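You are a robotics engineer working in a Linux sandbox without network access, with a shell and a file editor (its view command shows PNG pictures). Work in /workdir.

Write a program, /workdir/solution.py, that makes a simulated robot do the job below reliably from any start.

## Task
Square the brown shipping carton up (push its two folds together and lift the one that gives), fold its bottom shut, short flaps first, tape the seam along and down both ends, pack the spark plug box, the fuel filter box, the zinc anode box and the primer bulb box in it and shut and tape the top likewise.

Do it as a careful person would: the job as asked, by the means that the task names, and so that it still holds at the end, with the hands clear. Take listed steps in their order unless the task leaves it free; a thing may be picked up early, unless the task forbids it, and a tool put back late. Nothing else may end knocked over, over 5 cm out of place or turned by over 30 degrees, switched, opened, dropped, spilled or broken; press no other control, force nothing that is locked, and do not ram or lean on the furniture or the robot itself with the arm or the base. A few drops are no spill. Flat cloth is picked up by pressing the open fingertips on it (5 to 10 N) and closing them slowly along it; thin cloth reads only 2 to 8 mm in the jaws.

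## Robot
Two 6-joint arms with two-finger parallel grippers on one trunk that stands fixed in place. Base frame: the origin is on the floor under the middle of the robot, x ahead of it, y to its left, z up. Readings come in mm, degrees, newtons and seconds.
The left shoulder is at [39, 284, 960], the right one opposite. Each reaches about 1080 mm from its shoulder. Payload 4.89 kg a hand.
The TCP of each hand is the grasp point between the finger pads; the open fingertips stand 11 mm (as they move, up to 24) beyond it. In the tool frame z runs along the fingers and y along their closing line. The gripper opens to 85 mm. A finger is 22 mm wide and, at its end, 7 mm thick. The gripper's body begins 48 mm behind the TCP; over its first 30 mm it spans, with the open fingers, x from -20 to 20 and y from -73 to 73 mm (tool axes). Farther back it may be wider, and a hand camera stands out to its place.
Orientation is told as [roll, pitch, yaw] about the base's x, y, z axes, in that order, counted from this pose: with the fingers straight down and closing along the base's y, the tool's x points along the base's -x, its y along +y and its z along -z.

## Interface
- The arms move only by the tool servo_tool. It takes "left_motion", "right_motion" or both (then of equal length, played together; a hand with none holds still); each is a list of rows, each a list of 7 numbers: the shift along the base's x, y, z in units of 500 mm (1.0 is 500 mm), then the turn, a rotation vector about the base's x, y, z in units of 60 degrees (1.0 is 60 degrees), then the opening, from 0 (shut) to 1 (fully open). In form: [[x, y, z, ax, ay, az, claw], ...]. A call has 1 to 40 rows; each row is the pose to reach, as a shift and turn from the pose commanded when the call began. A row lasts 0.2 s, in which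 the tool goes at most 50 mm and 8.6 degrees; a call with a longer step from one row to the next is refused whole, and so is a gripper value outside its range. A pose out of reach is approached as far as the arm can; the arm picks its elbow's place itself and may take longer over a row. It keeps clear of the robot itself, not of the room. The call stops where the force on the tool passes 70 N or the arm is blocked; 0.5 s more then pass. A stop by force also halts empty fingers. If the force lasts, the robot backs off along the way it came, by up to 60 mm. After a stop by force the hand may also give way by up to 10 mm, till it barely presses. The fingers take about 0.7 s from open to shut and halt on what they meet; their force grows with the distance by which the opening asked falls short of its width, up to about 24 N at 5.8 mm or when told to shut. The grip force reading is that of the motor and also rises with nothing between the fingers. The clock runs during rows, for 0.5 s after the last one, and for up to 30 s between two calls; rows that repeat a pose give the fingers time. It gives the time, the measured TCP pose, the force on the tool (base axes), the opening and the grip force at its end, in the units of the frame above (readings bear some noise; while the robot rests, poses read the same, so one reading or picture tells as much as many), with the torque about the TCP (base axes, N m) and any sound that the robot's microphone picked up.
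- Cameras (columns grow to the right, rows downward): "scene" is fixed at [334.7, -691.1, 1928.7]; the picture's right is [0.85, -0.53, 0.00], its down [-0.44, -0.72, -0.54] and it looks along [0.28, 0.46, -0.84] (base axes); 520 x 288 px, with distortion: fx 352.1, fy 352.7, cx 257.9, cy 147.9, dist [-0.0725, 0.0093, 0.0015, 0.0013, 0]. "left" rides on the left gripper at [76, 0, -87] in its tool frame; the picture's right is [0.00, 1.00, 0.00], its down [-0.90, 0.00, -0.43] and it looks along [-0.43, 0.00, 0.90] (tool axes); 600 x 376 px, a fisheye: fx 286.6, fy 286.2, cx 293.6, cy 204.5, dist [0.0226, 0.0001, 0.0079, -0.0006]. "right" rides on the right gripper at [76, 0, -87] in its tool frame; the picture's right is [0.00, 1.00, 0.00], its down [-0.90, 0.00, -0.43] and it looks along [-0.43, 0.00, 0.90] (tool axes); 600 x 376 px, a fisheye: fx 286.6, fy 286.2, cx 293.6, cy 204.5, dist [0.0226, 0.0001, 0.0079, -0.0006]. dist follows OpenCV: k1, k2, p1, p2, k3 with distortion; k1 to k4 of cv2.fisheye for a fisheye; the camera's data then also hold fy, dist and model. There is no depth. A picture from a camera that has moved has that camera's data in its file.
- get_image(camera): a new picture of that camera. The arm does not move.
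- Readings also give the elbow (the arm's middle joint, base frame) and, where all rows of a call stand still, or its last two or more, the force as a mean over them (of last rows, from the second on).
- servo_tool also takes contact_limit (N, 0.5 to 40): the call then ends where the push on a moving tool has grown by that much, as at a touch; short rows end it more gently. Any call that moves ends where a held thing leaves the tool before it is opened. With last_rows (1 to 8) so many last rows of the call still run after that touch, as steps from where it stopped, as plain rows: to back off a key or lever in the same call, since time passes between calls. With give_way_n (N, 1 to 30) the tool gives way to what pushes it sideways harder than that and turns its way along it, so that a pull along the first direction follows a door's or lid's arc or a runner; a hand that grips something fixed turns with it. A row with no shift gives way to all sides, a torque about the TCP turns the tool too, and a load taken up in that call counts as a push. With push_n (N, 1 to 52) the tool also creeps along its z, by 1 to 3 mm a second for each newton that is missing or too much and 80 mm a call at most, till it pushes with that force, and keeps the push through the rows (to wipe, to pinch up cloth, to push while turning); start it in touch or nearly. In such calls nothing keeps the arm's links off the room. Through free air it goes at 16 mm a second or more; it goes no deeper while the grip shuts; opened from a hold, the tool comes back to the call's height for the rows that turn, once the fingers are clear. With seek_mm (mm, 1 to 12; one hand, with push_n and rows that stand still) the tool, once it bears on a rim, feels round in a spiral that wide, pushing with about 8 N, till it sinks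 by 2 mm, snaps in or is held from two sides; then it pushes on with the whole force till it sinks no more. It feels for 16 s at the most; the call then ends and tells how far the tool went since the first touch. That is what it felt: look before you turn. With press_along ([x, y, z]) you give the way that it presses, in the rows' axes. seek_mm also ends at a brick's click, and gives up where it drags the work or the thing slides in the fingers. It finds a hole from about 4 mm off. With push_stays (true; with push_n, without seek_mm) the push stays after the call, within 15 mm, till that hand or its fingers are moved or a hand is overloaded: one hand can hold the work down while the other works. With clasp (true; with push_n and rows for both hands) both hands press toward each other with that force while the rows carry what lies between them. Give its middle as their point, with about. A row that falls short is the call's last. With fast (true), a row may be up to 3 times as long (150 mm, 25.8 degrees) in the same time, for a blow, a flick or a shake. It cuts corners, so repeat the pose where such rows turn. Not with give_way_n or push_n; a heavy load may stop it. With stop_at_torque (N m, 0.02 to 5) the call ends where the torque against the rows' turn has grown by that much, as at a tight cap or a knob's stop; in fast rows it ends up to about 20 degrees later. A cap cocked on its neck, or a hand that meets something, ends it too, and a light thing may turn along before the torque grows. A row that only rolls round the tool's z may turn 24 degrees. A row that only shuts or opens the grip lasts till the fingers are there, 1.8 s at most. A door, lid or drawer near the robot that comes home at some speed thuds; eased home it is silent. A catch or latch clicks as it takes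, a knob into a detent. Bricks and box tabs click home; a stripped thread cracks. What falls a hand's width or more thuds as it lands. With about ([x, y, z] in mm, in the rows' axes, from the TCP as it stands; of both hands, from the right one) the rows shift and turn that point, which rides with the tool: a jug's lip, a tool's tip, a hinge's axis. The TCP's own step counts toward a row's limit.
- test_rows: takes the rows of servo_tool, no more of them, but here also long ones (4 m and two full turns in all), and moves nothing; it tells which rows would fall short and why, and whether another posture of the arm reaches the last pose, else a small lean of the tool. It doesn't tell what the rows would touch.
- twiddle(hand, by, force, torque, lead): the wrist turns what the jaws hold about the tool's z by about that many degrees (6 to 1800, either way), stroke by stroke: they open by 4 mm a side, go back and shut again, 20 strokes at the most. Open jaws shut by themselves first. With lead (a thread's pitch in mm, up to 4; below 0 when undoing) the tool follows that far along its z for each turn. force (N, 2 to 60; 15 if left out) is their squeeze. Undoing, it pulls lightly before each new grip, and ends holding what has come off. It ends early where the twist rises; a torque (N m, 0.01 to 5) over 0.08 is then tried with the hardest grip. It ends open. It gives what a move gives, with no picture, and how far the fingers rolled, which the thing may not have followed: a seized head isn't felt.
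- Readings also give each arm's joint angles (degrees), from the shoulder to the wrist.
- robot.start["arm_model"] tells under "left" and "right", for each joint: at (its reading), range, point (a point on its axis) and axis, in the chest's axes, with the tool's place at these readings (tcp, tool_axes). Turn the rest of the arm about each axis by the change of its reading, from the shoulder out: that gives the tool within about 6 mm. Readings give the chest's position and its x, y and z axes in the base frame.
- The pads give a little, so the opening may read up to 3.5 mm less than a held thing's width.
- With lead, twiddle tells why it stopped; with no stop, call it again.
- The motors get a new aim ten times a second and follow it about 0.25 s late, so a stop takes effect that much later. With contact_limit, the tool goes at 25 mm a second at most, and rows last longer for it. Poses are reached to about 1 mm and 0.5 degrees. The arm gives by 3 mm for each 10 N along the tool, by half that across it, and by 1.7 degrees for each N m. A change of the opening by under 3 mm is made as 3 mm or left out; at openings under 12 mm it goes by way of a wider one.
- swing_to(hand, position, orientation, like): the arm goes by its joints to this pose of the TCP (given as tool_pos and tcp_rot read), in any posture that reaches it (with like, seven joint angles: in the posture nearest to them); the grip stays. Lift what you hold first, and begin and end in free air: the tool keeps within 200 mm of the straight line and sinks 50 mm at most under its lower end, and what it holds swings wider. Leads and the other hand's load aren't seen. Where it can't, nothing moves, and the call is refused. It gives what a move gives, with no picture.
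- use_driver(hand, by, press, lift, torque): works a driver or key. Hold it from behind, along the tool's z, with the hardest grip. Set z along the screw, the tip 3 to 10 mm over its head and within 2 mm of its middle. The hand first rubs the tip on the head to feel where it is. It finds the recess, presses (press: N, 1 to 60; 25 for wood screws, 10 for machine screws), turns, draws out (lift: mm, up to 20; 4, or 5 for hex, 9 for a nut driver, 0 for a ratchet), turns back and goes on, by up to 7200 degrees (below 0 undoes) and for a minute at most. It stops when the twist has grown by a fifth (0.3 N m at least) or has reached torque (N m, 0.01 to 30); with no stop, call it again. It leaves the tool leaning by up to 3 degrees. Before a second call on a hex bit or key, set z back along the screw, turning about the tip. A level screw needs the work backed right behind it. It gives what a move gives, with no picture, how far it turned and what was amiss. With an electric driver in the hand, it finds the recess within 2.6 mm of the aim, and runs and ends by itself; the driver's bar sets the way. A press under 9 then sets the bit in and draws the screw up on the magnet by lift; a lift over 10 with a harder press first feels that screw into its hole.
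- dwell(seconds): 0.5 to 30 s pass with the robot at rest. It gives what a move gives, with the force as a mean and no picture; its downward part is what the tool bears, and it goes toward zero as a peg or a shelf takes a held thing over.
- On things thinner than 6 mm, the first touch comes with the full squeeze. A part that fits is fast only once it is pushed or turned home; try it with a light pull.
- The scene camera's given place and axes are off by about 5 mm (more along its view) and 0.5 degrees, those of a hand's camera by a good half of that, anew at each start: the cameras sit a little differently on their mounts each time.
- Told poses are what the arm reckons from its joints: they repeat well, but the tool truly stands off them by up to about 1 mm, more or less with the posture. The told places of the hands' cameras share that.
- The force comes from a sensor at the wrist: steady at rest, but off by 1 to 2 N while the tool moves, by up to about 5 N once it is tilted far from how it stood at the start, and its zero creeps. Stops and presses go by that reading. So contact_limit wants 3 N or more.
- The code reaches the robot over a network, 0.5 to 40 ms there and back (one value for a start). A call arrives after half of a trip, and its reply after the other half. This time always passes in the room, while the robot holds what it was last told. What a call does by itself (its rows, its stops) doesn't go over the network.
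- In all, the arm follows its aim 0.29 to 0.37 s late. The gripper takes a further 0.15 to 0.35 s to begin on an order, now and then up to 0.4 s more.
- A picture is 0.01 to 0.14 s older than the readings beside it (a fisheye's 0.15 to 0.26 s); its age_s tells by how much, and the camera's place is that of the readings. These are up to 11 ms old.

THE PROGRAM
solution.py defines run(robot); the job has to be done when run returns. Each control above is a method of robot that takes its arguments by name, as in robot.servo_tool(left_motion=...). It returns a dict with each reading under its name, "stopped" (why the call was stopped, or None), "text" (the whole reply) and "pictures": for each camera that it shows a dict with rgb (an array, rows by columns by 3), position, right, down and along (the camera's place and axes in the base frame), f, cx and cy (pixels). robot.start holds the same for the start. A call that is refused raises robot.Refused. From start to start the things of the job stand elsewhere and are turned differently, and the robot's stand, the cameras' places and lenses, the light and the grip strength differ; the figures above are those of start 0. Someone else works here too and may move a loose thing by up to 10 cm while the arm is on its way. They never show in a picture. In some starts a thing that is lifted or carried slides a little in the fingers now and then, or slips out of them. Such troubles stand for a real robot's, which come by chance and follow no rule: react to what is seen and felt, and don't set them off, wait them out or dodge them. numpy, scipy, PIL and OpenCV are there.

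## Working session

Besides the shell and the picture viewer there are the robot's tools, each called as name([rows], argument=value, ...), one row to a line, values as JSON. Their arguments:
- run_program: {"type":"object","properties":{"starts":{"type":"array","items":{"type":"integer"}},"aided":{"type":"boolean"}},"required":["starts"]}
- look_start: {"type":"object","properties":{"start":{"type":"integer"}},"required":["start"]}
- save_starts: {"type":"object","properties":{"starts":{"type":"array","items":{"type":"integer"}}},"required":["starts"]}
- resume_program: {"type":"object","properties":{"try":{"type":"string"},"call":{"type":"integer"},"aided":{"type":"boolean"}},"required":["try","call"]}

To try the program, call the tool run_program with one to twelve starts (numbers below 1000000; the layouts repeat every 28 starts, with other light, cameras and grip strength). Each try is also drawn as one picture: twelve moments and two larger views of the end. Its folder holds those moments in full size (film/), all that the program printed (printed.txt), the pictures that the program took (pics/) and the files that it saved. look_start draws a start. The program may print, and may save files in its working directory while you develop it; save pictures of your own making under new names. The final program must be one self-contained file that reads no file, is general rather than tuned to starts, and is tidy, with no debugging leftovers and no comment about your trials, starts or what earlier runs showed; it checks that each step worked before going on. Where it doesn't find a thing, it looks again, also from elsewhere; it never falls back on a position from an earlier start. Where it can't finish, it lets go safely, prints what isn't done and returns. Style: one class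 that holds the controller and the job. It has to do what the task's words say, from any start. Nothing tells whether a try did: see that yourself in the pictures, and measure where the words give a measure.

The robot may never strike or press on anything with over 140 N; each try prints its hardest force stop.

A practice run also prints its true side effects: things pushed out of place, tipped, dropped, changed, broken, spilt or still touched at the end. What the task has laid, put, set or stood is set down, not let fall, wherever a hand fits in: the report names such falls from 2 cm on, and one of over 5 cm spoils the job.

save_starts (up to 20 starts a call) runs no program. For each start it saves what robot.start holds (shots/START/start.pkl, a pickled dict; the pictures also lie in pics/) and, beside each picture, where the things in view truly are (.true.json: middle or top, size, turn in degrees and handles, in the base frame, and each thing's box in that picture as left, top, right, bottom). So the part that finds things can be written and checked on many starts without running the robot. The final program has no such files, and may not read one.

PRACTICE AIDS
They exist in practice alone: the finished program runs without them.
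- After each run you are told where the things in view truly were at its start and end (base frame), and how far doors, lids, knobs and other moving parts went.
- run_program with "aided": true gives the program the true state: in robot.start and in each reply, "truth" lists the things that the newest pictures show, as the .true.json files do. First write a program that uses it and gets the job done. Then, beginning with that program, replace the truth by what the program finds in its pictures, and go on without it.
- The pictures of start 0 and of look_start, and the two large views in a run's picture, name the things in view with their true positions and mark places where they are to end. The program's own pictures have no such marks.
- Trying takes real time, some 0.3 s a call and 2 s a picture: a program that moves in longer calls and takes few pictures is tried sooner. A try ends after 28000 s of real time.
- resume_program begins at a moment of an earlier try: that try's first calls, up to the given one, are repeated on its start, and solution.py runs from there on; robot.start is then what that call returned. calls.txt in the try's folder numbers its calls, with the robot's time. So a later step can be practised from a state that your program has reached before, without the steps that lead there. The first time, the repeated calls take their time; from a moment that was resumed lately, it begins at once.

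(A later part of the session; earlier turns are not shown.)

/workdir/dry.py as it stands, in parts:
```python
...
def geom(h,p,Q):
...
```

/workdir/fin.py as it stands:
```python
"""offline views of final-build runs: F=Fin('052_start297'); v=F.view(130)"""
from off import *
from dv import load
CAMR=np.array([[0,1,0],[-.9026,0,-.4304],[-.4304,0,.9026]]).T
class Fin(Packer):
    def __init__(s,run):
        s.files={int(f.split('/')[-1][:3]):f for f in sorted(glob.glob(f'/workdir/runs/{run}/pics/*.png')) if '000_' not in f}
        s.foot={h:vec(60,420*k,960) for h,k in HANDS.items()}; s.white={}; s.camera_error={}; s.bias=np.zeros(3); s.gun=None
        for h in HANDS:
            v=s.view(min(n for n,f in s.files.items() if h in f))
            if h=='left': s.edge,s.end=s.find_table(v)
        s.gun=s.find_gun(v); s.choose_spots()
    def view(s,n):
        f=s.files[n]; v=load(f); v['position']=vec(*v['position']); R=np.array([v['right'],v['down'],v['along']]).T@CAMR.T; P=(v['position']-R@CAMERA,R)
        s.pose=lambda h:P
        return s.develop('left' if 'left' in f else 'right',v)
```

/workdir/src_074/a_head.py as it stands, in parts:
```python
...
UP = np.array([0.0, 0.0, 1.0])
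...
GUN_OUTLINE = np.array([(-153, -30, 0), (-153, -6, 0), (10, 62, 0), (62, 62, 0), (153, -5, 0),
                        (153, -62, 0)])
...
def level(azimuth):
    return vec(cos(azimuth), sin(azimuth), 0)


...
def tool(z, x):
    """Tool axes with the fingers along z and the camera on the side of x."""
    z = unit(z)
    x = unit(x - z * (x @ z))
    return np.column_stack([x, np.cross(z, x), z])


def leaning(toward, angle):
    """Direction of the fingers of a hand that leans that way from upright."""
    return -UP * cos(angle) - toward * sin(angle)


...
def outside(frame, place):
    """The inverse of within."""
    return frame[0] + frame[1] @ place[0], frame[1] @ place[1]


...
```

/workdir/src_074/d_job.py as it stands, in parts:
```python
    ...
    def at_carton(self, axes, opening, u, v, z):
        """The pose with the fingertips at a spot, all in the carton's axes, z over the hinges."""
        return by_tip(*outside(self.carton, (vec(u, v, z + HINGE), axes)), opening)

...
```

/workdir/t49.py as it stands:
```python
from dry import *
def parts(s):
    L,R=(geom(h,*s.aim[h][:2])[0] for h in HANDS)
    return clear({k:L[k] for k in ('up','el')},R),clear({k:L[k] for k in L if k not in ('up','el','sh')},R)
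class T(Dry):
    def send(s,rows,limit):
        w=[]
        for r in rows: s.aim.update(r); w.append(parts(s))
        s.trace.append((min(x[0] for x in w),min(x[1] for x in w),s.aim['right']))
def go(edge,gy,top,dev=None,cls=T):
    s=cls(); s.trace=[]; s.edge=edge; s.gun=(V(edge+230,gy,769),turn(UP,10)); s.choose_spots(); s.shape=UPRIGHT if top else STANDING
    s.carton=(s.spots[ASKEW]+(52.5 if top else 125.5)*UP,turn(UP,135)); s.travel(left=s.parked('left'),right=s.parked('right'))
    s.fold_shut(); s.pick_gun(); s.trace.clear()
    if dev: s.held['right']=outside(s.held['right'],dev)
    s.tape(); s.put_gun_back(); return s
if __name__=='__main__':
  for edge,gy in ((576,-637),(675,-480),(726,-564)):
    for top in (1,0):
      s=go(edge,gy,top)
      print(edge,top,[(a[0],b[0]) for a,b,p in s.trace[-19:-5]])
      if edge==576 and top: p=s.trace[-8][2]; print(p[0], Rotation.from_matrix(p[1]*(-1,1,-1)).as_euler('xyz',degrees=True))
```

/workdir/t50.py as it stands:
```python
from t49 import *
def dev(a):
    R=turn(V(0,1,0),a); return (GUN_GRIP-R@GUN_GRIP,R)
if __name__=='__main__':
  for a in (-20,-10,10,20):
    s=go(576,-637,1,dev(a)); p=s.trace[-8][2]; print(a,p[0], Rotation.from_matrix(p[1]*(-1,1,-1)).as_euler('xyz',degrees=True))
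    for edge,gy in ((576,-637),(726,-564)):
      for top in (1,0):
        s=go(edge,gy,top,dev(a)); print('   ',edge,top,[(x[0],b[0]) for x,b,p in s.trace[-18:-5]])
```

```bash
cd /workdir && sed -n 1,345p src/d_job.py
```

```text
    # Making room

    def survey(self):
        self.travel(left=self.viewpoint(610, 130), right=self.viewpoint(610, -420))
        self.edge, self.end = self.find_table(self.look("left"))
        self.gun = self.search("right", "tape gun", self.find_gun, vec(780, -420))
        self.flat = self.search("right", "flat carton", self.find_flat_carton, vec(780, -420))
        self.choose_spots()

    def choose_spots(self):
        """Where to square, pack and tape the carton: on the table, beside the tape gun and
        within reach of the hands."""
        beside_gun = (self.gun[0] + GUN_OUTLINE @ self.gun[1].T)[:, 1].max()
        self.flat_spot = (vec(max(735, self.edge + 115), max(beside_gun + 271, -200),
                              TABLE + FLAT[2] / 2), turn(UP, 90))
        x, y = np.clip(self.edge + 84, 725, 805), max(beside_gun + 225, -150)
        reached = self.foot["left"][1] + 38 - np.sqrt(895 ** 2 - (x - self.foot["left"][0]) ** 2)
        self.spots = {SQUARE: vec(x, max(y, reached), TABLE), ASKEW: vec(x, max(y, -115), TABLE)}

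    def in_the_way(self, patch):
        """Whether a patch of the table is needed for the carton and the hands that work it."""
        zones = [footprint((spot, turn(UP, azimuth)), vec(407, 337 if azimuth == SQUARE else 200))
                 for azimuth, spot in self.spots.items()]
        if self.carton is None:
            zones += [footprint(between(self.flat, self.flat_spot, share), FLAT + vec(40, 32, 0))
                      for share in np.linspace(0, 1, 6)]
            zones += [footprint(self.flat_spot, vec(370, 190), vec(185, 35)),
                      footprint(self.flat_spot, vec(280, 280), vec(140, 0))]
        return any(overlap(patch, zone) > 0 for zone in zones)

    def other_boxes(self, name):
        return [footprint(place, vec(*size)) for other, (place, size) in self.boxes.items()
                if other != name]

    def free_spot(self, name):
        """The nearest place on the bare table where a box is out of the way and easy to take."""
        (middle, _), size = self.boxes[name]
        spots = plan_grid(np.arange(self.edge + 55, 930, 15), np.arange(60, 545, 15), middle[2])
        places = [(spot, turn(UP, angle)) for spot in spots.reshape(-1, 3) for angle in (0, 90)
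                  if self.distance("left", spot) < REACH - 20]
        for gaps in ((40, 40), (25, 25), (8, 25)):
            for place in sorted(places, key=lambda p: np.linalg.norm(p[0] - middle)):
                room = footprint(place, vec(*size[:2]) + 2 * vec(*gaps))
                patch = footprint(place, vec(*size) + 20)
                if not (patch[:, 1].max() > self.end
                        or any(overlap(room, other) for other in self.other_boxes(name))
                        or self.in_the_way(patch)):
                    return place
        raise RuntimeError(f"there is no room for the {name}")

    def find_boxes(self):
        for name in BOXES:
            if name not in self.packed:
                self.boxes[name] = self.search("left", name, lambda v, n=name: self.find_box(v, n),
                                               vec(780, 130))

    def clear_table(self):
        """Moves the boxes that are in the carton's way, or that couldn't be taken later."""
        self.travel(right=self.parked("right"))
        for _ in range(14):
            self.find_boxes()
            misplaced = [name for name, (place, size) in self.boxes.items()
                         if self.in_the_way(footprint(place, vec(*size))) or not self.grasp(name)]
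            if not misplaced:
                return
            name = min(misplaced, key=lambda n: self.distance("left", self.boxes[n][0][0])
                       + (0 if self.grasp(n) else 500))
            if self.pick_box(name):
                self.put_box(name)
        raise RuntimeError("the boxes stay in the way")

    def drag(self, start, goal, contacts, force):
        """Presses shut fingers on a thing, at spots given in its own axes, and slides it."""
        ways = {}
        for hand, contact in contacts.items():
            tips = [outside(between(start, goal, share), (contact, np.eye(3)))[0]
                    for share in np.linspace(0, 1, 7)]
            axes = self.reaching(hand, max(tips, key=lambda tip, h=hand: self.distance(h, tip)))
            ways[hand] = [by_tip(tip + 7 * np.hypot(*axes[:2, 2]) * UP, axes, 0) for tip in tips]
        self.travel(**{hand: shifted(way[0], 60 * UP) for hand, way in ways.items()})
        free = {hand: self.force(hand) for hand in ways}
        if self.move(limit=4, **{hand: shifted(way[0], 4 * UP) for hand, way in ways.items()}):
            raise RuntimeError("something is under the fingers")
        self.press(force, free)
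        self.move(step=10, **{hand: [shifted(pose, self.aim[hand][0] - way[0][0]) for pose in way]
                              for hand, way in ways.items()})
        self.move(**{hand: shifted(self.aim[hand], 60 * UP) for hand in ways})

    # Boxes

    def grasp(self, name):
        """A pose that takes a box across its width with room for the fingers, if there is one."""
        (middle, axes), size = self.boxes[name]
        poses = []
        for ahead, side in itertools.product((12, 0), (1, -1)):
            tip = at_height(middle + side * ahead * axes[:, 0], TABLE + max(7, size[2] - 26))
            pose = by_tip(tip, tool(-UP, side * axes[:, 0]), size[1] / 85)
            fingers = footprint(pose, vec(28, size[1] + 44))
            if (self.distance("left", tip) < REACH + 15 and abs(self.wrist_roll("left", pose)) < 165
                    and not any(overlap(fingers, other) for other in self.other_boxes(name))):
                poses.append((*pose[:2], (size[1] + 16) / 85))
        return poses[0] if poses else None

    def way_out(self, name):
        """Where to draw a box so that it comes into reach with room around it, and meets as
        little as may be on its way."""
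        place, size = self.boxes[name][0], vec(*self.boxes[name][1])
        obstacles = self.other_boxes(name) + [footprint(self.carton or self.flat, vec(400, 300))]

        def trouble(goal):
            swept = hull(footprint(place, size + 10), footprint(goal, size + (20, 70, 0)))
            return (sum(overlap(swept, obstacle) for obstacle in obstacles)
                    + 40 * max(self.distance("left", goal[0]) - REACH + 20, 0)
                    + np.linalg.norm(goal[0] - place[0]))

        goals = [shifted(place, length * level(azimuth))
                 for length in range(40, 201, 20) for azimuth in range(0, 360, 10)]
        return min((goal for goal in goals
                    if goal[0][0] > self.edge + 55 and goal[0][1] < self.end - 55), key=trouble)

    def pick_box(self, name):
        """Lifts a box. Where it can't be taken, draws it into the open and returns False."""
        for _ in range(4):
            place, size = self.boxes[name]
            pose = self.grasp(name)
            if not pose:
                self.drag(place, self.way_out(name), {"left": size[2] / 2 * UP}, 5)
                return False
            over = (at_height(pose[0], TABLE + 140), *pose[1:])
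            if self.missed("left", over) < 15 and angle_between(over[1], self.aim["left"][1]) < 15:
                break
            self.travel(left=over)
            seen = self.find_box(self.look("left"), name)
            if seen is None:
                return False
            self.boxes[name] = seen
        else:
            return False
        self.move(left=(at_height(pose[0], TABLE + size[2] + 45), *pose[1:]))
        if self.move(left=pose, step=4, limit=4):
            self.nudge("left", 4 * UP)
            if self.aim["left"][0][2] - 20 > TABLE + size[2] - 8:
                self.nudge("left", 60 * UP)
                return False
        self.grip("left", 0)
        if abs(self.width("left") - size[1] + 1) > 5:
            self.grip("left", pose[2])
            self.nudge("left", 60 * UP)
            return False
        middle = within(self.pose("left"), place)[0] * (1, 0, 1)
        self.held["left"], self.lifted = (middle, np.diag([1, -1, -1])), name
        self.nudge("left", 105 * UP, step=20)
        return True

    def put_box(self, name):
        """Sets the box in the hand down at a free spot."""
        middle, axes = self.free_spot(name)
        ways = [self.holding("left", (middle, turn(UP, angle) @ axes)) for angle in (0, 180)]
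        pose = min(ways, key=lambda way: abs(self.wrist_roll("left", way)))
        if self.carton:
            self.travel(left=shifted(pose, 140 * UP))
        self.move(left=[shifted(pose, 105 * UP), shifted(pose, 65 * UP)], step=30)
        self.set_down("left", 75, (self.boxes[name][1][1] + 16) / 85)
        self.nudge("left", 60 * UP)

    def set_down(self, hand, depth, opening):
        if not self.lower(depth, hand):
            raise RuntimeError("there is nothing to set the load on")
        del self.held[hand]
        self.grip(hand, opening)

    def pack(self, name):
        """Puts a box into the carton, unless it has slipped out of the hand and fallen in."""
        self.locate_carton()
        if self.lifted != name or not self.end_holding(self.look("right"), name):
            if self.is_off_spot(SQUARE):
                self.clear_table()
                self.carry(SQUARE, UPRIGHT)
            self.travel(right=self.parked("right"))
            for _ in range(6):
                if self.pick_box(name):
                    break
                self.find_boxes()
            else:
                raise RuntimeError(f"the {name} can't be taken")
            self.stack_box(name, (1, -1, -1, 1)[len(self.packed)])
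            self.locate_carton()
        side = self.end_holding(self.look("right"), name)
        if not side:
            raise RuntimeError(f"the {name} doesn't show in the carton")
        self.packed[name] = side, self.boxes.pop(name)[1][2]

    def stack_box(self, name, side):
        """Sets the box in one end of the carton, the hand's camera toward the middle. It comes
        from high up, as it may have slid in the fingers and hang lower."""
        size = self.boxes[name][1]
        below = 7 + sum(high for at, high in self.packed.values() if at == side)
        place = outside(self.carton, (vec(50 * side, 0, below + size[2] / 2 - LID),
                                      turn(UP, 90 + 90 * side)))
        pose = self.holding("left", place)
        above = at_height(pose[0], 885), *pose[1:]
        entry = at_height(above[0] + self.carton[1][:, 0] * 45 * (side < 0), 970), *pose[1:]
        self.travel(left=entry)
        if self.move(left=[above, shifted(pose, 12 * UP)], limit=4):
            if below + size[2] + self.missed("left", pose) > 2 * LID - 7:
                raise RuntimeError(f"the {name} meets something on its way in")
            self.nudge("left", 4 * UP)
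        opening = (size[1] + 9) / 85
        self.set_down("left", below + 17, opening)
        self.move(left=[(*above[:2], opening), (*entry[:2], opening)], step=30)
        self.move(left=shifted(self.aim["left"], vec(-60, 80, CLEAR - 970)))

    # Squaring and carrying the carton

    def lay_ready(self):
        """Slides the flat carton to its spot."""
        for _ in range(8):
            self.travel(left=self.parked("left"))
            self.flat = self.search("right", "flat carton", self.find_flat_carton, self.flat[0])
            angle = angle_between(self.flat[1], self.flat_spot[1])
            if np.linalg.norm(self.flat[0] - self.flat_spot[0]) < 15 and angle < 5:
                return
            goal = between(self.flat, self.flat_spot, min(1, 50 / max(angle, 1)))

            def awkward(contact, places=(self.flat, goal)):
                arms = [axes @ contact for _, axes in places]
                farthest = max(self.distance(hand, place[0] + side * arm)
                               for hand, side in HANDS.items() for place, arm in zip(places, arms))
                apart = min(*(arm[1] for arm in arms), 110)
                return 3 * max(farthest - REACH - 90, 0) - apart - np.hypot(*contact[:2])

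            rim = [vec(u, v, 0) for u in range(-160, 161, 40) for v in range(-100, 101, 25)]
            contact = min(rim, key=awkward)
            self.drag(self.flat, goal, {hand: side * contact + 7 * UP
                                        for hand, side in HANDS.items()}, 8)
            self.flat = goal
        raise RuntimeError("the flat carton doesn't slide to its spot")

    def square_up(self):
        """Pushes the two folds together and lifts the right one. Then presses the carton well
        past square, as its creases keep only a part of any bend."""
        self.lay_ready()
        table = dict.fromkeys(HANDS, 0.0)

        def finger(hand, u, z, lean, inset, opening):
            axes = tool(leaning(vec(HANDS[hand], 0, 0), lean), vec(0, 1, 0))
            tip = vec(u, 0, z + table[hand] - FLAT[2] / 2) + inset * axes[:, 1]
            return by_tip(*outside(self.flat, (tip, axes)), opening)

        def left(u, z=0, lean=12):
            """The shut fingers' inner edge is at u, and their lowest one z over the table."""
            return finger("left", u, z + 14 * sin(lean), lean, 7, 0)

        def right(u, z, lean=25):
            """The outer finger's inner edge is at u and z; the other one hovers over the card."""
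            return finger("right", u, z, lean, 12, 0.28)

        def pressed(angle):
            return right(-40 - 150 * cos(angle), 150 * sin(angle), 8)

        self.travel(left=left(200, 60), right=right(-200, 60))
        self.move(left=left(200, 22), right=right(-200, 25))
        for hand, pose in (("left", left(200)), ("right", right(-200, 3))):
            touched = self.lower(27, hand)
            table[hand] = self.pose(hand)[0][2] - pose[0][2]
            if not touched or abs(table[hand]) > 3:
                raise RuntimeError("the table beside the folds is not free")
        self.move(left=left(200), right=right(-200, 9.5))
        self.move(left=left(181), right=right(-181, 9.5), step=3, rest=1)
        if (self.force("left") - self.force("right")) @ self.flat[1][:, 0] < 5:
            raise RuntimeError("the folds are not between the fingers")
        self.move(right=right(-180, 34.5), step=4, rest=1)
        self.move(left=left(177), right=right(-176, 34.5), step=1, rest=3)
        angles = (20, 30, 45, 60, 75, 85)
        self.move(left=[left(183, 1, min(1.15 * angle, 50)) for angle in angles],
                  right=[right(-35 - 145 * cos(a), 3.5 + 145 * sin(a)) for a in angles], step=8)
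        self.move(right=[pressed(87), pressed(90)], rest=1)
        self.nudge("left", self.flat[1] @ (110, 0, 110))
        self.move(right=[pressed(angle) for angle in range(92, 135, 3)], rest=2)
        self.move(right=[pressed(angle) for angle in range(128, 79, -4)])
        self.nudge("right", self.flat[1] @ (-15, 0, 40), step=8)
        self.shape, self.carton = LYING, outside(self.flat, (vec(50, 0, 73.5), np.eye(3)))
        try:
            self.locate_carton()
        except RuntimeError:
            self.carton = None
            raise

    def locate_carton(self):
        self.travel(left=self.parked("left"),
                    right=self.viewpoint(*self.carton[0][:2] + (-170, 0)))
        self.carton = self.search("right", "carton", self.find_carton, self.carton[0])

    @staticmethod
    def clasp(key):
        """Both hands' poses at the end walls, for the carton's middle and heading, the lean of
        the hands toward the robot and their gap from the walls."""
        middle, (azimuth, lean, gap) = key[:3], key[3:]
        along, ahead = level(azimuth), leaning(level(azimuth + 90), lean)
        poses = {}
        for hand, side in HANDS.items():
            axes = tool(ahead * sin(50) - side * along * cos(50), side * along)
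            poses[hand] = middle + side * (112.5 + gap) * along + axes @ (11, 0, -19), axes, 0.65
        return poses

    def sweep(self, *keys, **options):
        steps = []
        for one, other in zip(keys, keys[1:]):
            count = max(int(np.ceil(np.max(np.abs(other - one) / (20, 20, 20, 5, 6, 6)))), 1)
            steps += [self.clasp(key) for key in np.linspace(one, other, count + 1)[1:]]
        return self.move(**{hand: [step[hand] for step in steps] for hand in HANDS}, **options)

    def carry(self, azimuth, shape):
        """Takes the carton between both hands to the work spot; where it is to get another
        shape, rolls it over forward by a quarter turn on the way."""
        def key(place, its_shape, lean):
            return vec(*place[0] + 0.7 * place[1] @ its_shape[1], heading(place[1][:, 0]), lean, -4)

        def off(at):
            return at + vec(*100 * level(at[3] + 90) + 140 * UP, 0, 0, gap)

        self.locate_carton()
        rolls = shape != self.shape
        middle = self.spots[azimuth] + (shape[0][2] / 2 - shape[1][2]) * UP
        gap = 48 if self.shape == LYING else 30
        start = key(self.carton, self.shape, 55 if rolls else 27)
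        goal = key((middle, turn(UP, azimuth)), shape, -35 if rolls else 27)
        up, apart = np.eye(6)[2], gap * np.eye(6)[5]
        beside = min(np.linspace(start + apart, off(start), 7)[:4],
                     key=lambda at: self.out_of_reach("right", self.clasp(at)["right"]))
        self.travel(**self.clasp(off(start)))
        if self.move(limit=6, **self.clasp(beside)):
            raise RuntimeError("the hands don't get down beside the carton")
        free = self.force("left") - self.force("right")
        self.sweep(beside, start + apart / 3, start, rest=2)
        if (self.force("left") - self.force("right") - free) @ level(start[3]) < 12:
            raise RuntimeError("the carton is not between the hands")
        height = 900 if rolls else start[2] + 12
        self.sweep(start, start + (height - start[2]) * up, goal + (height - goal[2]) * up,
                   goal + 10 * up)
        self.shape, self.carton = shape, (middle, turn(UP, azimuth))
        self.lower(22, *HANDS)
        goal[2] += self.pose("left")[0][2] - self.clasp(goal)["left"][0][2]
        self.sweep(goal, goal + apart, off(goal))
```

```bash
cd /workdir && cat dry.py && cat arm2.py && cat mk.py mkstate.py && ls runs | tail -15 && cat runs/074_start7026/printed.txt
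```

```text
"""kinematic dry run of the program's steps"""
import glob,pickle,numpy as np,collections,traceback,sys
src=''.join(open(f).read() for f in sorted(glob.glob('/workdir/src/*.py'))).replace('raise RuntimeError(','str(')
exec(compile(src,'prog','exec'))
np.set_printoptions(precision=1,suppress=True,linewidth=200)
V=vec
ST=pickle.load(open('/workdir/shots/20/start.pkl','rb'))
def geom(h,p,Q):
    s=HANDS[h]; foot=V(60,420*s,960); z=Q[:,2]; w3=p-242*z; r=w3-foot
    n=level(heading(r)+90+s*np.degrees(np.arcsin(min(1,134/np.hypot(*r[:2]))))); f=np.cross(n,UP)
    c=np.cross(z,n); d=unit(c); w2=w3-100*d; a,b=(w2-foot)@f,(w2-foot)[2]; D=np.hypot(a,b)
    ang=np.arctan2(b,a)+np.arccos(np.clip((D*D+425**2-392**2)/(2*425*D),-1,1))
    m=s*n; el=foot+425*(f*np.cos(ang)+UP*np.sin(ang))-7*m; w1=w2+127*m; j2=foot-138*m; eu=el-131*m
    caps={'sh':(foot,j2-20*m,60),'up':(j2,eu,52),'el':(eu-20*m,el,58),'fo':(el,w1,40),'w1':(w1+10*m,w2,42),'w2':(w2-20*d,w3,42),'w3':(w3-20*z,p-90*z,42),
      'cam':(p+Q@(40,0,-95),p+Q@(76,0,-95),28),'fin':(p-60*z,p-10*z,20)}
    roll=heading(n@Q[:,1::-1])
    return caps,817-D,roll,np.degrees(np.arcsin(min(1,np.linalg.norm(c))))
t=np.linspace(0,1,10)[:,None]
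def pts(c): return np.vstack([a+t*(b-a) for a,b,r in c.values()]),np.repeat([r for a,b,r in c.values()],10),np.repeat(list(c),10)
def clear(L,R):
    (a,ra,na),(b,rb,nb)=pts(L),pts(R); D=np.linalg.norm(a[:,None]-b[None],axis=2)-ra[:,None]-rb[None]
    i,j=np.unravel_index(D.argmin(),D.shape); return round(D[i,j]),str(na[i]),str(nb[j])
class Dry(Packer):
    def __init__(s):
        class R: start=ST
        Packer.__init__(s,R); s.reset(); s.edge=600
    def reset(s): s.worst=(999,); s.slack={h:(999,) for h in HANDS}; s.wr=(0,); s.sing=(90,); s.minx=(999,)
    def pose(s,h): return s.aim[h][:2] if hasattr(s,'aim') else Packer.pose(s,h)
    def send(s,rows,limit):
        f=sys._getframe()
        while f.f_code.co_filename!='prog' or f.f_code.co_name in('move','nudge','send',"roll","roll_on","sweep",'travel','lower','grip'): 
            f=f.f_back
            if f is None: break
        where=f'{f.f_code.co_name[:5]}:{f.f_lineno}' if f else ''
        for k,row in enumerate(rows):
            s.aim.update(row)
            if k%2==0 or k==len(rows)-1:
                g={h:geom(h,*s.aim[h][:2]) for h in HANDS}
                for h in HANDS:
                    s.slack[h]=min(s.slack[h],(round(g[h][1]),where)); s.wr=max(s.wr,(round(abs(g[h][2])),h[0],where)); s.sing=min(s.sing,(round(g[h][3]),h[0],where))
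                    s.minx=min(s.minx,(round(min(g[h][0][k][1][0] for k in('fo','w1','w2'))),h[0],where))
                s.worst=min(s.worst,(*clear(g['left'][0],g['right'][0]),where))
    def press(s,*a): pass
    def lower(s,depth,*hands,**k): s.move(**{h:shifted(s.aim[h],-depth/2*UP) for h in hands}); return True
    def look(s,h): return None
    def find_carton(s,v): return s.carton
    def find_gun(s,v,*a): return s.gun
    def find_flat_carton(s,v): return s.flat
    def find_box(s,v,n): return s.boxes[n]
    def check_gun(s): return 1
    def end_holding(s,v,n): return [1,-1,-1,1][len(s.packed)]
    def is_taped(s,v,k): return 1
    def roll_on(s,*a): s.roll(*a)
    def report(s):
        j=lambda x:' '.join(map(str,x))
        r=f"clr {j(s.worst):26s} L {j(s.slack['left']):15s} R {j(s.slack['right']):15s} roll {j(s.wr):17s} sing {j(s.sing):16s} minx {j(s.minx)}"; s.reset(); return r
from off import *
from scipy.spatial.transform import Rotation as Rot
V=vec
exec(open('kin.py').read().split('CAMP=')[0])
ST=pickle.load(open('/workdir/shots/20/start.pkl','rb'))
ARM={h:Arm(ST,h) for h in HANDS}
def caps(h,q):
    x,Q,P,A=ARM[h].fk(q); n=A[1]*np.sign((P[0]-P[1])@A[1])
    eu=P[2]-131*n; w3=x-242*Q[:,2]; d=unit(w3-P[4])
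    return {'sh':(P[0],P[1]-20*n,60),'up':(P[1],eu,52),'el':(eu-20*n,P[2],58),'fo':(P[2],P[3],40),'w1':(P[3]+10*n,P[4],42),'w2':(P[4]-20*d,w3,42),'w3':(w3-20*Q[:,2],x-90*Q[:,2],42),
      'cam':(x+Q@(40,0,-95),x+Q@(76,0,-95),28),'fin':(x-60*Q[:,2],x,30)}
t=np.linspace(0,1,14)[:,None]
def dist(a,b):
    return np.linalg.norm((a[0]+t*(a[1]-a[0]))[:,None]-(b[0]+t*(b[1]-b[0]))[None],axis=2).min()-a[2]-b[2]
def clear(ql,qr):
    L,R=caps('left',ql),caps('right',qr)
    return min((round(dist(L[i],R[j])),i,j) for i in L for j in R)
def packer(run,k):
    s=Packer.__new__(Packer); s.__dict__.update(pickle.load(open(glob.glob(f'runs/{run}*/state{k:02d}.pkl')[0],'rb'))[2]); return s
if __name__=='__main__':
    s=packer('034',7)
    ql=V(18.3,70.9,9.5,75.2,58.8,-157); qr=V(34.4,15.5,93.8,115.7,130.1,-5.7)
    print(ARM['left'].fk(ql)[0],ARM['right'].fk(qr)[0],clear(ql,qr))
    for way in ([s.gun_at(u,12,(10-u)/1.5) for u in range(75,101,5)]+[s.gun_at(125,z,-60) for z in (0,-30,-60)],[s.gun_at(u,12,-45) for u in range(75,126,10)]+[s.gun_at(125,z,-45) for z in (0,-30,-60)]):
        q=qr
        for k,p in enumerate(way):
            q,ok=ARM['right'].track(q,*p[:2]); print(k+1,ok,p[0],q,clear(ql,q))
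#!/usr/bin/env python3
"""mk.py [final] | [last=N] [from=RUN:STEP] [plain=1]"""
import sys,glob,base64,pickle
a=dict(x.split('=') if '=' in x else (x,1) for x in sys.argv[1:])
src=''.join(open(f).read() for f in sorted(glob.glob('/workdir/src/*.py')))
if 'final' not in a:
    st=''
    if 'from' in a:
        r,k=a['from'].split(':'); f=glob.glob(f'/workdir/runs/{r}*/state{int(k):02d}.pkl')[0]; b=open(f,'rb').read(); st=base64.b64encode(b).decode(); print(f,'resume at call',pickle.loads(b)[1])
    src+=open('/workdir/dev_tail.py').read()+f"\nLAST={a.get('last','None')}\nPLAIN={a.get('plain',0)}\nSTATE='{st}'\n"
compile(src,'s','exec'); open('/workdir/solution.py','w').write(src)
"""dev state for resuming a final run: mkstate.py RUN CALL STEP SHAPE AZ [packed count] [lifted] -> runs/RUN/stateSTEP.pkl; then ./mk.py from=RUN:STEP"""
from fin import *
import sys
run,call,step,shape,az=sys.argv[1:6]; F=Fin(run); shape=eval(shape); az=eval(az)
k=int(sys.argv[6]) if len(sys.argv)>6 else 0
ST=pickle.load(open('/workdir/shots/20/start.pkl','rb'))
d=dict(edge=F.edge,end=F.end,gun=F.gun,flat_spot=F.flat_spot,flat=F.flat_spot,spots=F.spots,shape=shape,white=F.white,camera_error=F.camera_error,
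  carton=(F.spots[az]+(shape[0][2]/2-shape[1][2])*UP,turn(UP,az)),now={a:b for a,b in ST.items() if a not in('pictures','truth')},
  packed={n:(s,BOXES[n][1][2]) for n,s in list(zip(BOXES,(1,-1,-1,1)))[:k]},lifted=list(BOXES)[int(sys.argv[7])] if len(sys.argv)>7 else None)
n=max(n for n,f in F.files.items() if 'left' in f and F.view(n)['position'][2]>1240 and F.view(n)['position'][1]<200 and n<100); v=F.view(n)
d['boxes']={b:F.find_box(v,b) for b in list(BOXES)[k:]}; print({b:x and x[0][0] for b,x in d['boxes'].items()})
pickle.dump((int(step),int(call),d),open(f'runs/{run}/state{int(step):02d}.pkl','wb'))
073_start7017
074_start7007
074_start7010
074_start7011
074_start7012
074_start7014
074_start7015
074_start7022
074_start7025
074_start7026
074_start7027
074_start7037
074_start7065
075_start7026
076_start7026
Trouble while trying to pack the zinc anode box: stopped in row 6 (left hand): the held thing left the tool; the commanded pose is now the measured one
Trouble while trying to shut and tape the top: a hand can't get there
Trouble while trying to free the right hand: a hand can't get there
Trouble while trying to free the right hand: a hand can't get there
Trouble while trying to free the right hand: a hand can't get there
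Trouble while trying to shut and tape the top: the tape gun is not to be seen
Trouble while trying to free the right hand: stopped in row 30 (right hand): the arm was blocked (forearm on something outside); the commanded pose is now the measured one
Trouble while trying to shut and tape the top: the tape gun is not to be seen
Trouble while trying to shut and tape the top: the tape gun is not to be seen
Not done: shut and tape the top, clear the hands
```

```bash
cd /workdir && cat > t51.py <<'EOF'
from t50 import *
import itertools
class U(Dry):
    def send(s,rows,limit):
        for r in rows:
            s.aim.update(r)
            if s.on: s.rows.append(s.aim['right'])
    def hold_aside(s): s.on=True
    def put_gun_back(s): pass
    on=False
cases=[]
for edge,gy in ((576,-637),(675,-480),(726,-564)):
  for top in (1,0):
    for a in (0,20):
        U.rows=[]
        s=go(edge,gy,top,dev(a),U)
        R=[pts(geom('right',*p[:2])[0]) for p in s.rows[::3]]
        P=np.vstack([r[0] for r in R]); r=np.hstack([r[1] for r in R])
        # gun body
        G=[]
        for p in s.rows[::2]:
            g=outside(p,s.held['right'])
            o=np.vstack([GUN_OUTLINE+z*UP for z in(-29,29)]); o=np.vstack([o,(o+np.roll(o,1,0))/2])
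            G.append(g[0]+o@g[1].T)
        cases.append((edge,top,a,s,P,r,np.vstack(G)))
def score(d,lean,u,v,cam):
    out=[]
    for edge,top,a,s,P,r,G in cases:
        pose=s.at_carton(tool(leaning(level(d),lean),level(cam)),0,u,v,15)
        caps,slack,roll,sing=geom('left',*pose[:2])
        A,ra,na=pts(caps); D=np.linalg.norm(A[:,None]-P[None],axis=2)-ra[:,None]-r[None]
        arm=np.isin(na,('up','el','sh'))
        DG=(np.linalg.norm(A[:,None]-G[None],axis=2)-ra[:,None]).min()
        out.append((round(D[arm].min()),round(D[~arm].min()),round(DG),round(slack),round(roll),round(sing)))
    return np.array(out)
if __name__=='__main__':
  for d,lean in itertools.product((-70,-55,-42,-30,-15),(40,50,60,68)):
    o=score(d,lean,35,-58,-90)
    print(d,lean,'arm0',o[::2,0],'arm20',o[1::2,0],'hand',o[::2,1].min(),o[1::2,1].min(),'gun',o[:,2].min(),'slack',o[:,3].min(),'roll',o[0,4],'sing',o[:,5].min())
EOF
python3 t51.py
```

```text
-70 40 arm0 [83 58 69 36 28 12] arm20 [ -2 -21 -11 -46 -53 -61] hand 100 97 gun 29 slack 11 roll 131 sing 51
-70 50 arm0 [85 63 71 42 33 23] arm20 [ -1 -13 -10 -36 -44 -45] hand 130 122 gun 33 slack 10 roll 141 sing 42
-70 60 arm0 [87 64 69 45 35 32] arm20 [  0  -6  -8 -26 -32 -29] hand 156 135 gun 37 slack 6 roll 156 sing 34
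-70 68 arm0 [88 61 63 44 35 40] arm20 [  2  -4  -3 -20 -23   1] hand 167 144 gun 39 slack -3 roll 173 sing 28
-55 40 arm0 [96 79 90 61 62 36] arm20 [ 20   1  14 -20 -14 -51] hand 77 75 gun 27 slack 61 roll 129 sing 50
-55 50 arm0 [98 87 95 70 71 48] arm20 [ 20   5  14 -14 -11 -41] hand 100 97 gun 30 slack 73 roll 137 sing 40
-55 60 arm0 [100  91  97  75  75  56] arm20 [ 18   6  12 -10  -9 -33] hand 119 116 gun 34 slack 82 roll 148 sing 30
-55 68 arm0 [100  92  98  77  76  59] arm20 [ 16   7  11  -8  -8 -27] hand 131 128 gun 35 slack 86 roll 159 sing 22
-42 40 arm0 [104  90 101  74  80  53] arm20 [ 32  17  29   2  12 -22] hand 55 52 gun 23 slack 100 roll 124 sing 52
-42 50 arm0 [104  94 102  80  85  61] arm20 [ 29  16  26   2  10 -19] hand 73 70 gun 27 slack 119 roll 129 sing 42
-42 60 arm0 [101  94 101  82  85  65] arm20 [ 21  12  18  -1   3 -22] hand 88 86 gun 30 slack 133 roll 133 sing 32
-42 68 arm0 [98 93 98 80 80 65] arm20 [ 14   8  11  -6  -4 -25] hand 103 100 gun 30 slack 139 roll 135 sing 24
-30 40 arm0 [107  96 105  82  89  63] arm20 [39 27 39 16 27 -2] hand 35 32 gun 14 slack 129 roll 120 sing 55
-30 50 arm0 [104  96 104  84  89  68] arm20 [31 22 31 12 20 -5] hand 46 43 gun 22 slack 151 roll 121 sing 46
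-30 60 arm0 [98 92 98 80 83 65] arm20 [ 18  11  17  -1   5 -17] hand 64 61 gun 25 slack 165 roll 121 sing 38
-30 68 arm0 [92 86 91 74 74 60] arm20 [  7   3   5 -12 -11 -29] hand 92 89 gun 25 slack 162 roll 118 sing 31
-15 40 arm0 [107  98 107  87  93  71] arm20 [45 35 46 28 39 16] hand -3 -6 gun -15 slack 155 roll 114 sing 63
-15 50 arm0 [102  95 102  84  88  70] arm20 [32 26 34 19 27  8] hand 10 7 gun 8 slack 180 roll 113 sing 56
-15 60 arm0 [92 85 91 73 76 60] arm20 [ 13   9  15  -1   4 -12] hand 33 30 gun 14 slack 193 roll 110 sing 50
-15 68 arm0 [83 75 81 63 63 50] arm20 [ -3  -6  -2 -20 -18 -34] hand 55 52 gun 17 slack 189 roll 107 sing 45
```

```bash
cd /workdir && sed -n 372,400p runs/074_start7026/calls.txt | cut -c1-220; cat dev_tail.py
```

```text
372 880.3 s servo_tool
373 883.5 s servo_tool
374 884.8 s servo_tool
375 886.1 s servo_tool
376 888.8 s servo_tool
377 890.1 s servo_tool
378 891.4 s servo_tool
379 892.7 s servo_tool
380 894.0 s servo_tool
381 895.3 s servo_tool
382 896.5 s servo_tool
383 897.8 s servo_tool
384 900.3 s servo_tool
385 901.6 s servo_tool
386 902.9 s servo_tool
387 904.2 s servo_tool
388 905.5 s servo_tool
389 907.5 s servo_tool
390 908.7 s servo_tool
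391 909.6 s servo_tool
392 910.5 s servo_tool
393 911.4 s servo_tool
394 914.3 s servo_tool
395 916.2 s servo_tool
396 921.7 s servo_tool
397 927.3 s servo_tool
398 927.4 s get_image
399 929.3 s servo_tool
400 929.3 s get_image


# ---- dev only
import pickle, base64, traceback, time as _time
np.set_printoptions(precision=1, suppress=True, linewidth=200)
class Counting:
    def __init__(s, robot, n): s.r = robot; s.n = n; s.start = robot.start; s.Refused = robot.Refused
    def __getattr__(s, name):
        f = getattr(s.r, name)
        def call(**kw):
            o = f(**kw); s.n += 1
            return o
        return call
class Dev(Packer):
    def __init__(s, robot):
        s.truth = {}; s.logf = open('log.txt', 'w')
        Packer.__init__(s, robot); s.see_truth(robot.start)
    def see_truth(s, o):
        t = o.get('truth')
        if t:
            for x in (t['things'] if isinstance(t, dict) else t): s.truth[x['name']] = x
    def log(s, *a): print(*a, file=s.logf, flush=True)
    def ang(s):
        g = lambda n: f"{s.truth['brown shipping carton '+n]['now']:.0f}" if 'brown shipping carton '+n in s.truth else '-'
        c = s.truth.get('brown shipping carton', {})
        return ','.join('%.0f' % v for v in c.get('centre', [])) + f" {c.get('yaw')} {c.get('tilt')} W" + g('left wall') + ' B' + ','.join(g(a+' bottom flap') for a in ('left','right','front','back')) + ' T' + ','.join(g(a+' top flap') for a in ('left','right','front','back'))
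    def note(s, o):
        Packer.note(s, o); s.see_truth(o)
        fr = [f.name + ':%d' % f.lineno for f in traceback.extract_stack() if f.filename.endswith('solution.py') and f.name not in ('note','send','move','run','<lambda>','nudge','work','attempt','<module>')]
        f = lambda v, k=0: ','.join(f'{a:.{k}f}' for a in v)
        extra = ' '.join(l for l in o['text'].split('\n') if l.startswith('heard'))
        if o.get('pictures') and 'look' in fr[-1]: s.log(s.robot.n, 'PIC', list(o['pictures']), '>'.join(fr[-3:-1]))
        else: s.log(s.robot.n, 't%.0f' % o['time'], '>'.join(fr[-2:]), *[f"{h[0].upper()} {f(o[h+'_tool_pos'])} F {f(o[h+'_ft_force'],1)} g{o[h+'_grip_width']:.0f}" for h in HANDS], '|', s.ang() if s.truth else '', extra, ('STOP ' + o['stopped'][:70]) if o.get('stopped') else '')
        return o
    def develop(s, hand, view):
        pickle.dump((dict(view), s.pose(hand), s.held, s.carton, s.shape, s.gun, s.edge, s.white, s.camera_error, dict(s.truth)), open('v%03d.pkl' % s.robot.n, 'wb'))
        return Packer.develop(s, hand, view)
    def find_carton(s, view):
        r = Packer.find_carton(s, view); s.log('   carton', None if r is None else (r[0], round(heading(r[1][:, 0]), 1)), 'expected', s.carton[0], s.ang()); return r
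    def find_flat_carton(s, view):
        r = Packer.find_flat_carton(s, view); s.log('   flat', None if r is None else (r[0], round(heading(r[1][:, 0]), 1)), s.ang()); return r
    def find_box(s, view, name):
        r = Packer.find_box(s, view, name); t = s.truth.get(name, {}); s.log('   ', name, None if r is None else (r[0][0], round(heading(r[0][1][:, 0]), 1), r[1]), t.get('centre'), t.get('yaw')); return r
    def check_gun(s):
        r = Packer.check_gun(s); a = angle_between(s.held['right'][1], within(s.gun_grasp(s.gun, 0), s.gun)[1]); p = outside(s.pose('right'), s.held['right']); t = s.truth.get('red tape gun', {})
        s.log('   gun', r, 'angle %.1f' % a, 'middle', p[0], 'tilt %.1f' % np.degrees(np.arccos(p[1][2, 2])), t.get('centre'), t.get('tilt')); return r
    def attempt(s, name, step):
        def logged():
            try: step()
            except Exception as e: s.log('!! call', s.robot.n, name, repr(e)[:200]); raise
        return Packer.attempt(name, logged)
    def roll(s, *spots):
        r = Packer.roll(s, *spots); p = within(s.carton, outside(outside(s.pose('right'), s.held['right']), (ROLLER, np.eye(3))))[0] - (0, 0, LID)
        zero = [np.interp(spots[-1][3], SLANTS, part) for part in np.transpose(s.unloaded)]
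        s.log('   roll', vec(*spots[-1]), 'at', p, 'pe', s.path_error, 'F', (s.force('right') - zero) @ s.carton[1]); return r
    def is_taped(s, view, side):
        r = Packer.is_taped(s, view, side); s.log('   taped', side, r); return r
    def dump(s, k):
        d = {a: b for a, b in s.__dict__.items() if a not in ('robot', 'logf', 'views')}
        d['now'] = {a: b for a, b in s.now.items() if a not in ('pictures', 'truth')}
        pickle.dump((k, s.robot.n, d), open('state%02d.pkl' % k, 'wb'))
        s.log('== step', k, 'call', s.robot.n, 't', s.now['time'])
    def steps(s):
        def wrapped(k, name, step):
            def go():
                if k not in s.dumped: s.dump(k); s.dumped.add(k)
                s.log('--', name); step()
            return name, go
        s.dumped = set(); all_ = Packer.steps(s)
        return [wrapped(k, *st) for k, st in enumerate(all_)][s.first:LAST]
def run(robot):
    k, n, d = pickle.loads(base64.b64decode(STATE)) if STATE else (0, 0, {})
    r = Counting(robot, n); r.start = {**d.get('now', {}), **robot.start}
    s = Dev(r); now = s.now; s.__dict__.update(d); s.now = now; s.first = k
    try:
        if hasattr(s, 'work') and not PLAIN: s.work()
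        else:
            for name, step in s.steps(): step()
        s.dump(LAST or 99)
    except Exception as e:
        s.log(traceback.format_exc()); print('FAILED', repr(e), 'call', r.n)
    print('calls', r.n, 't', s.now['time'], s.ang())
```

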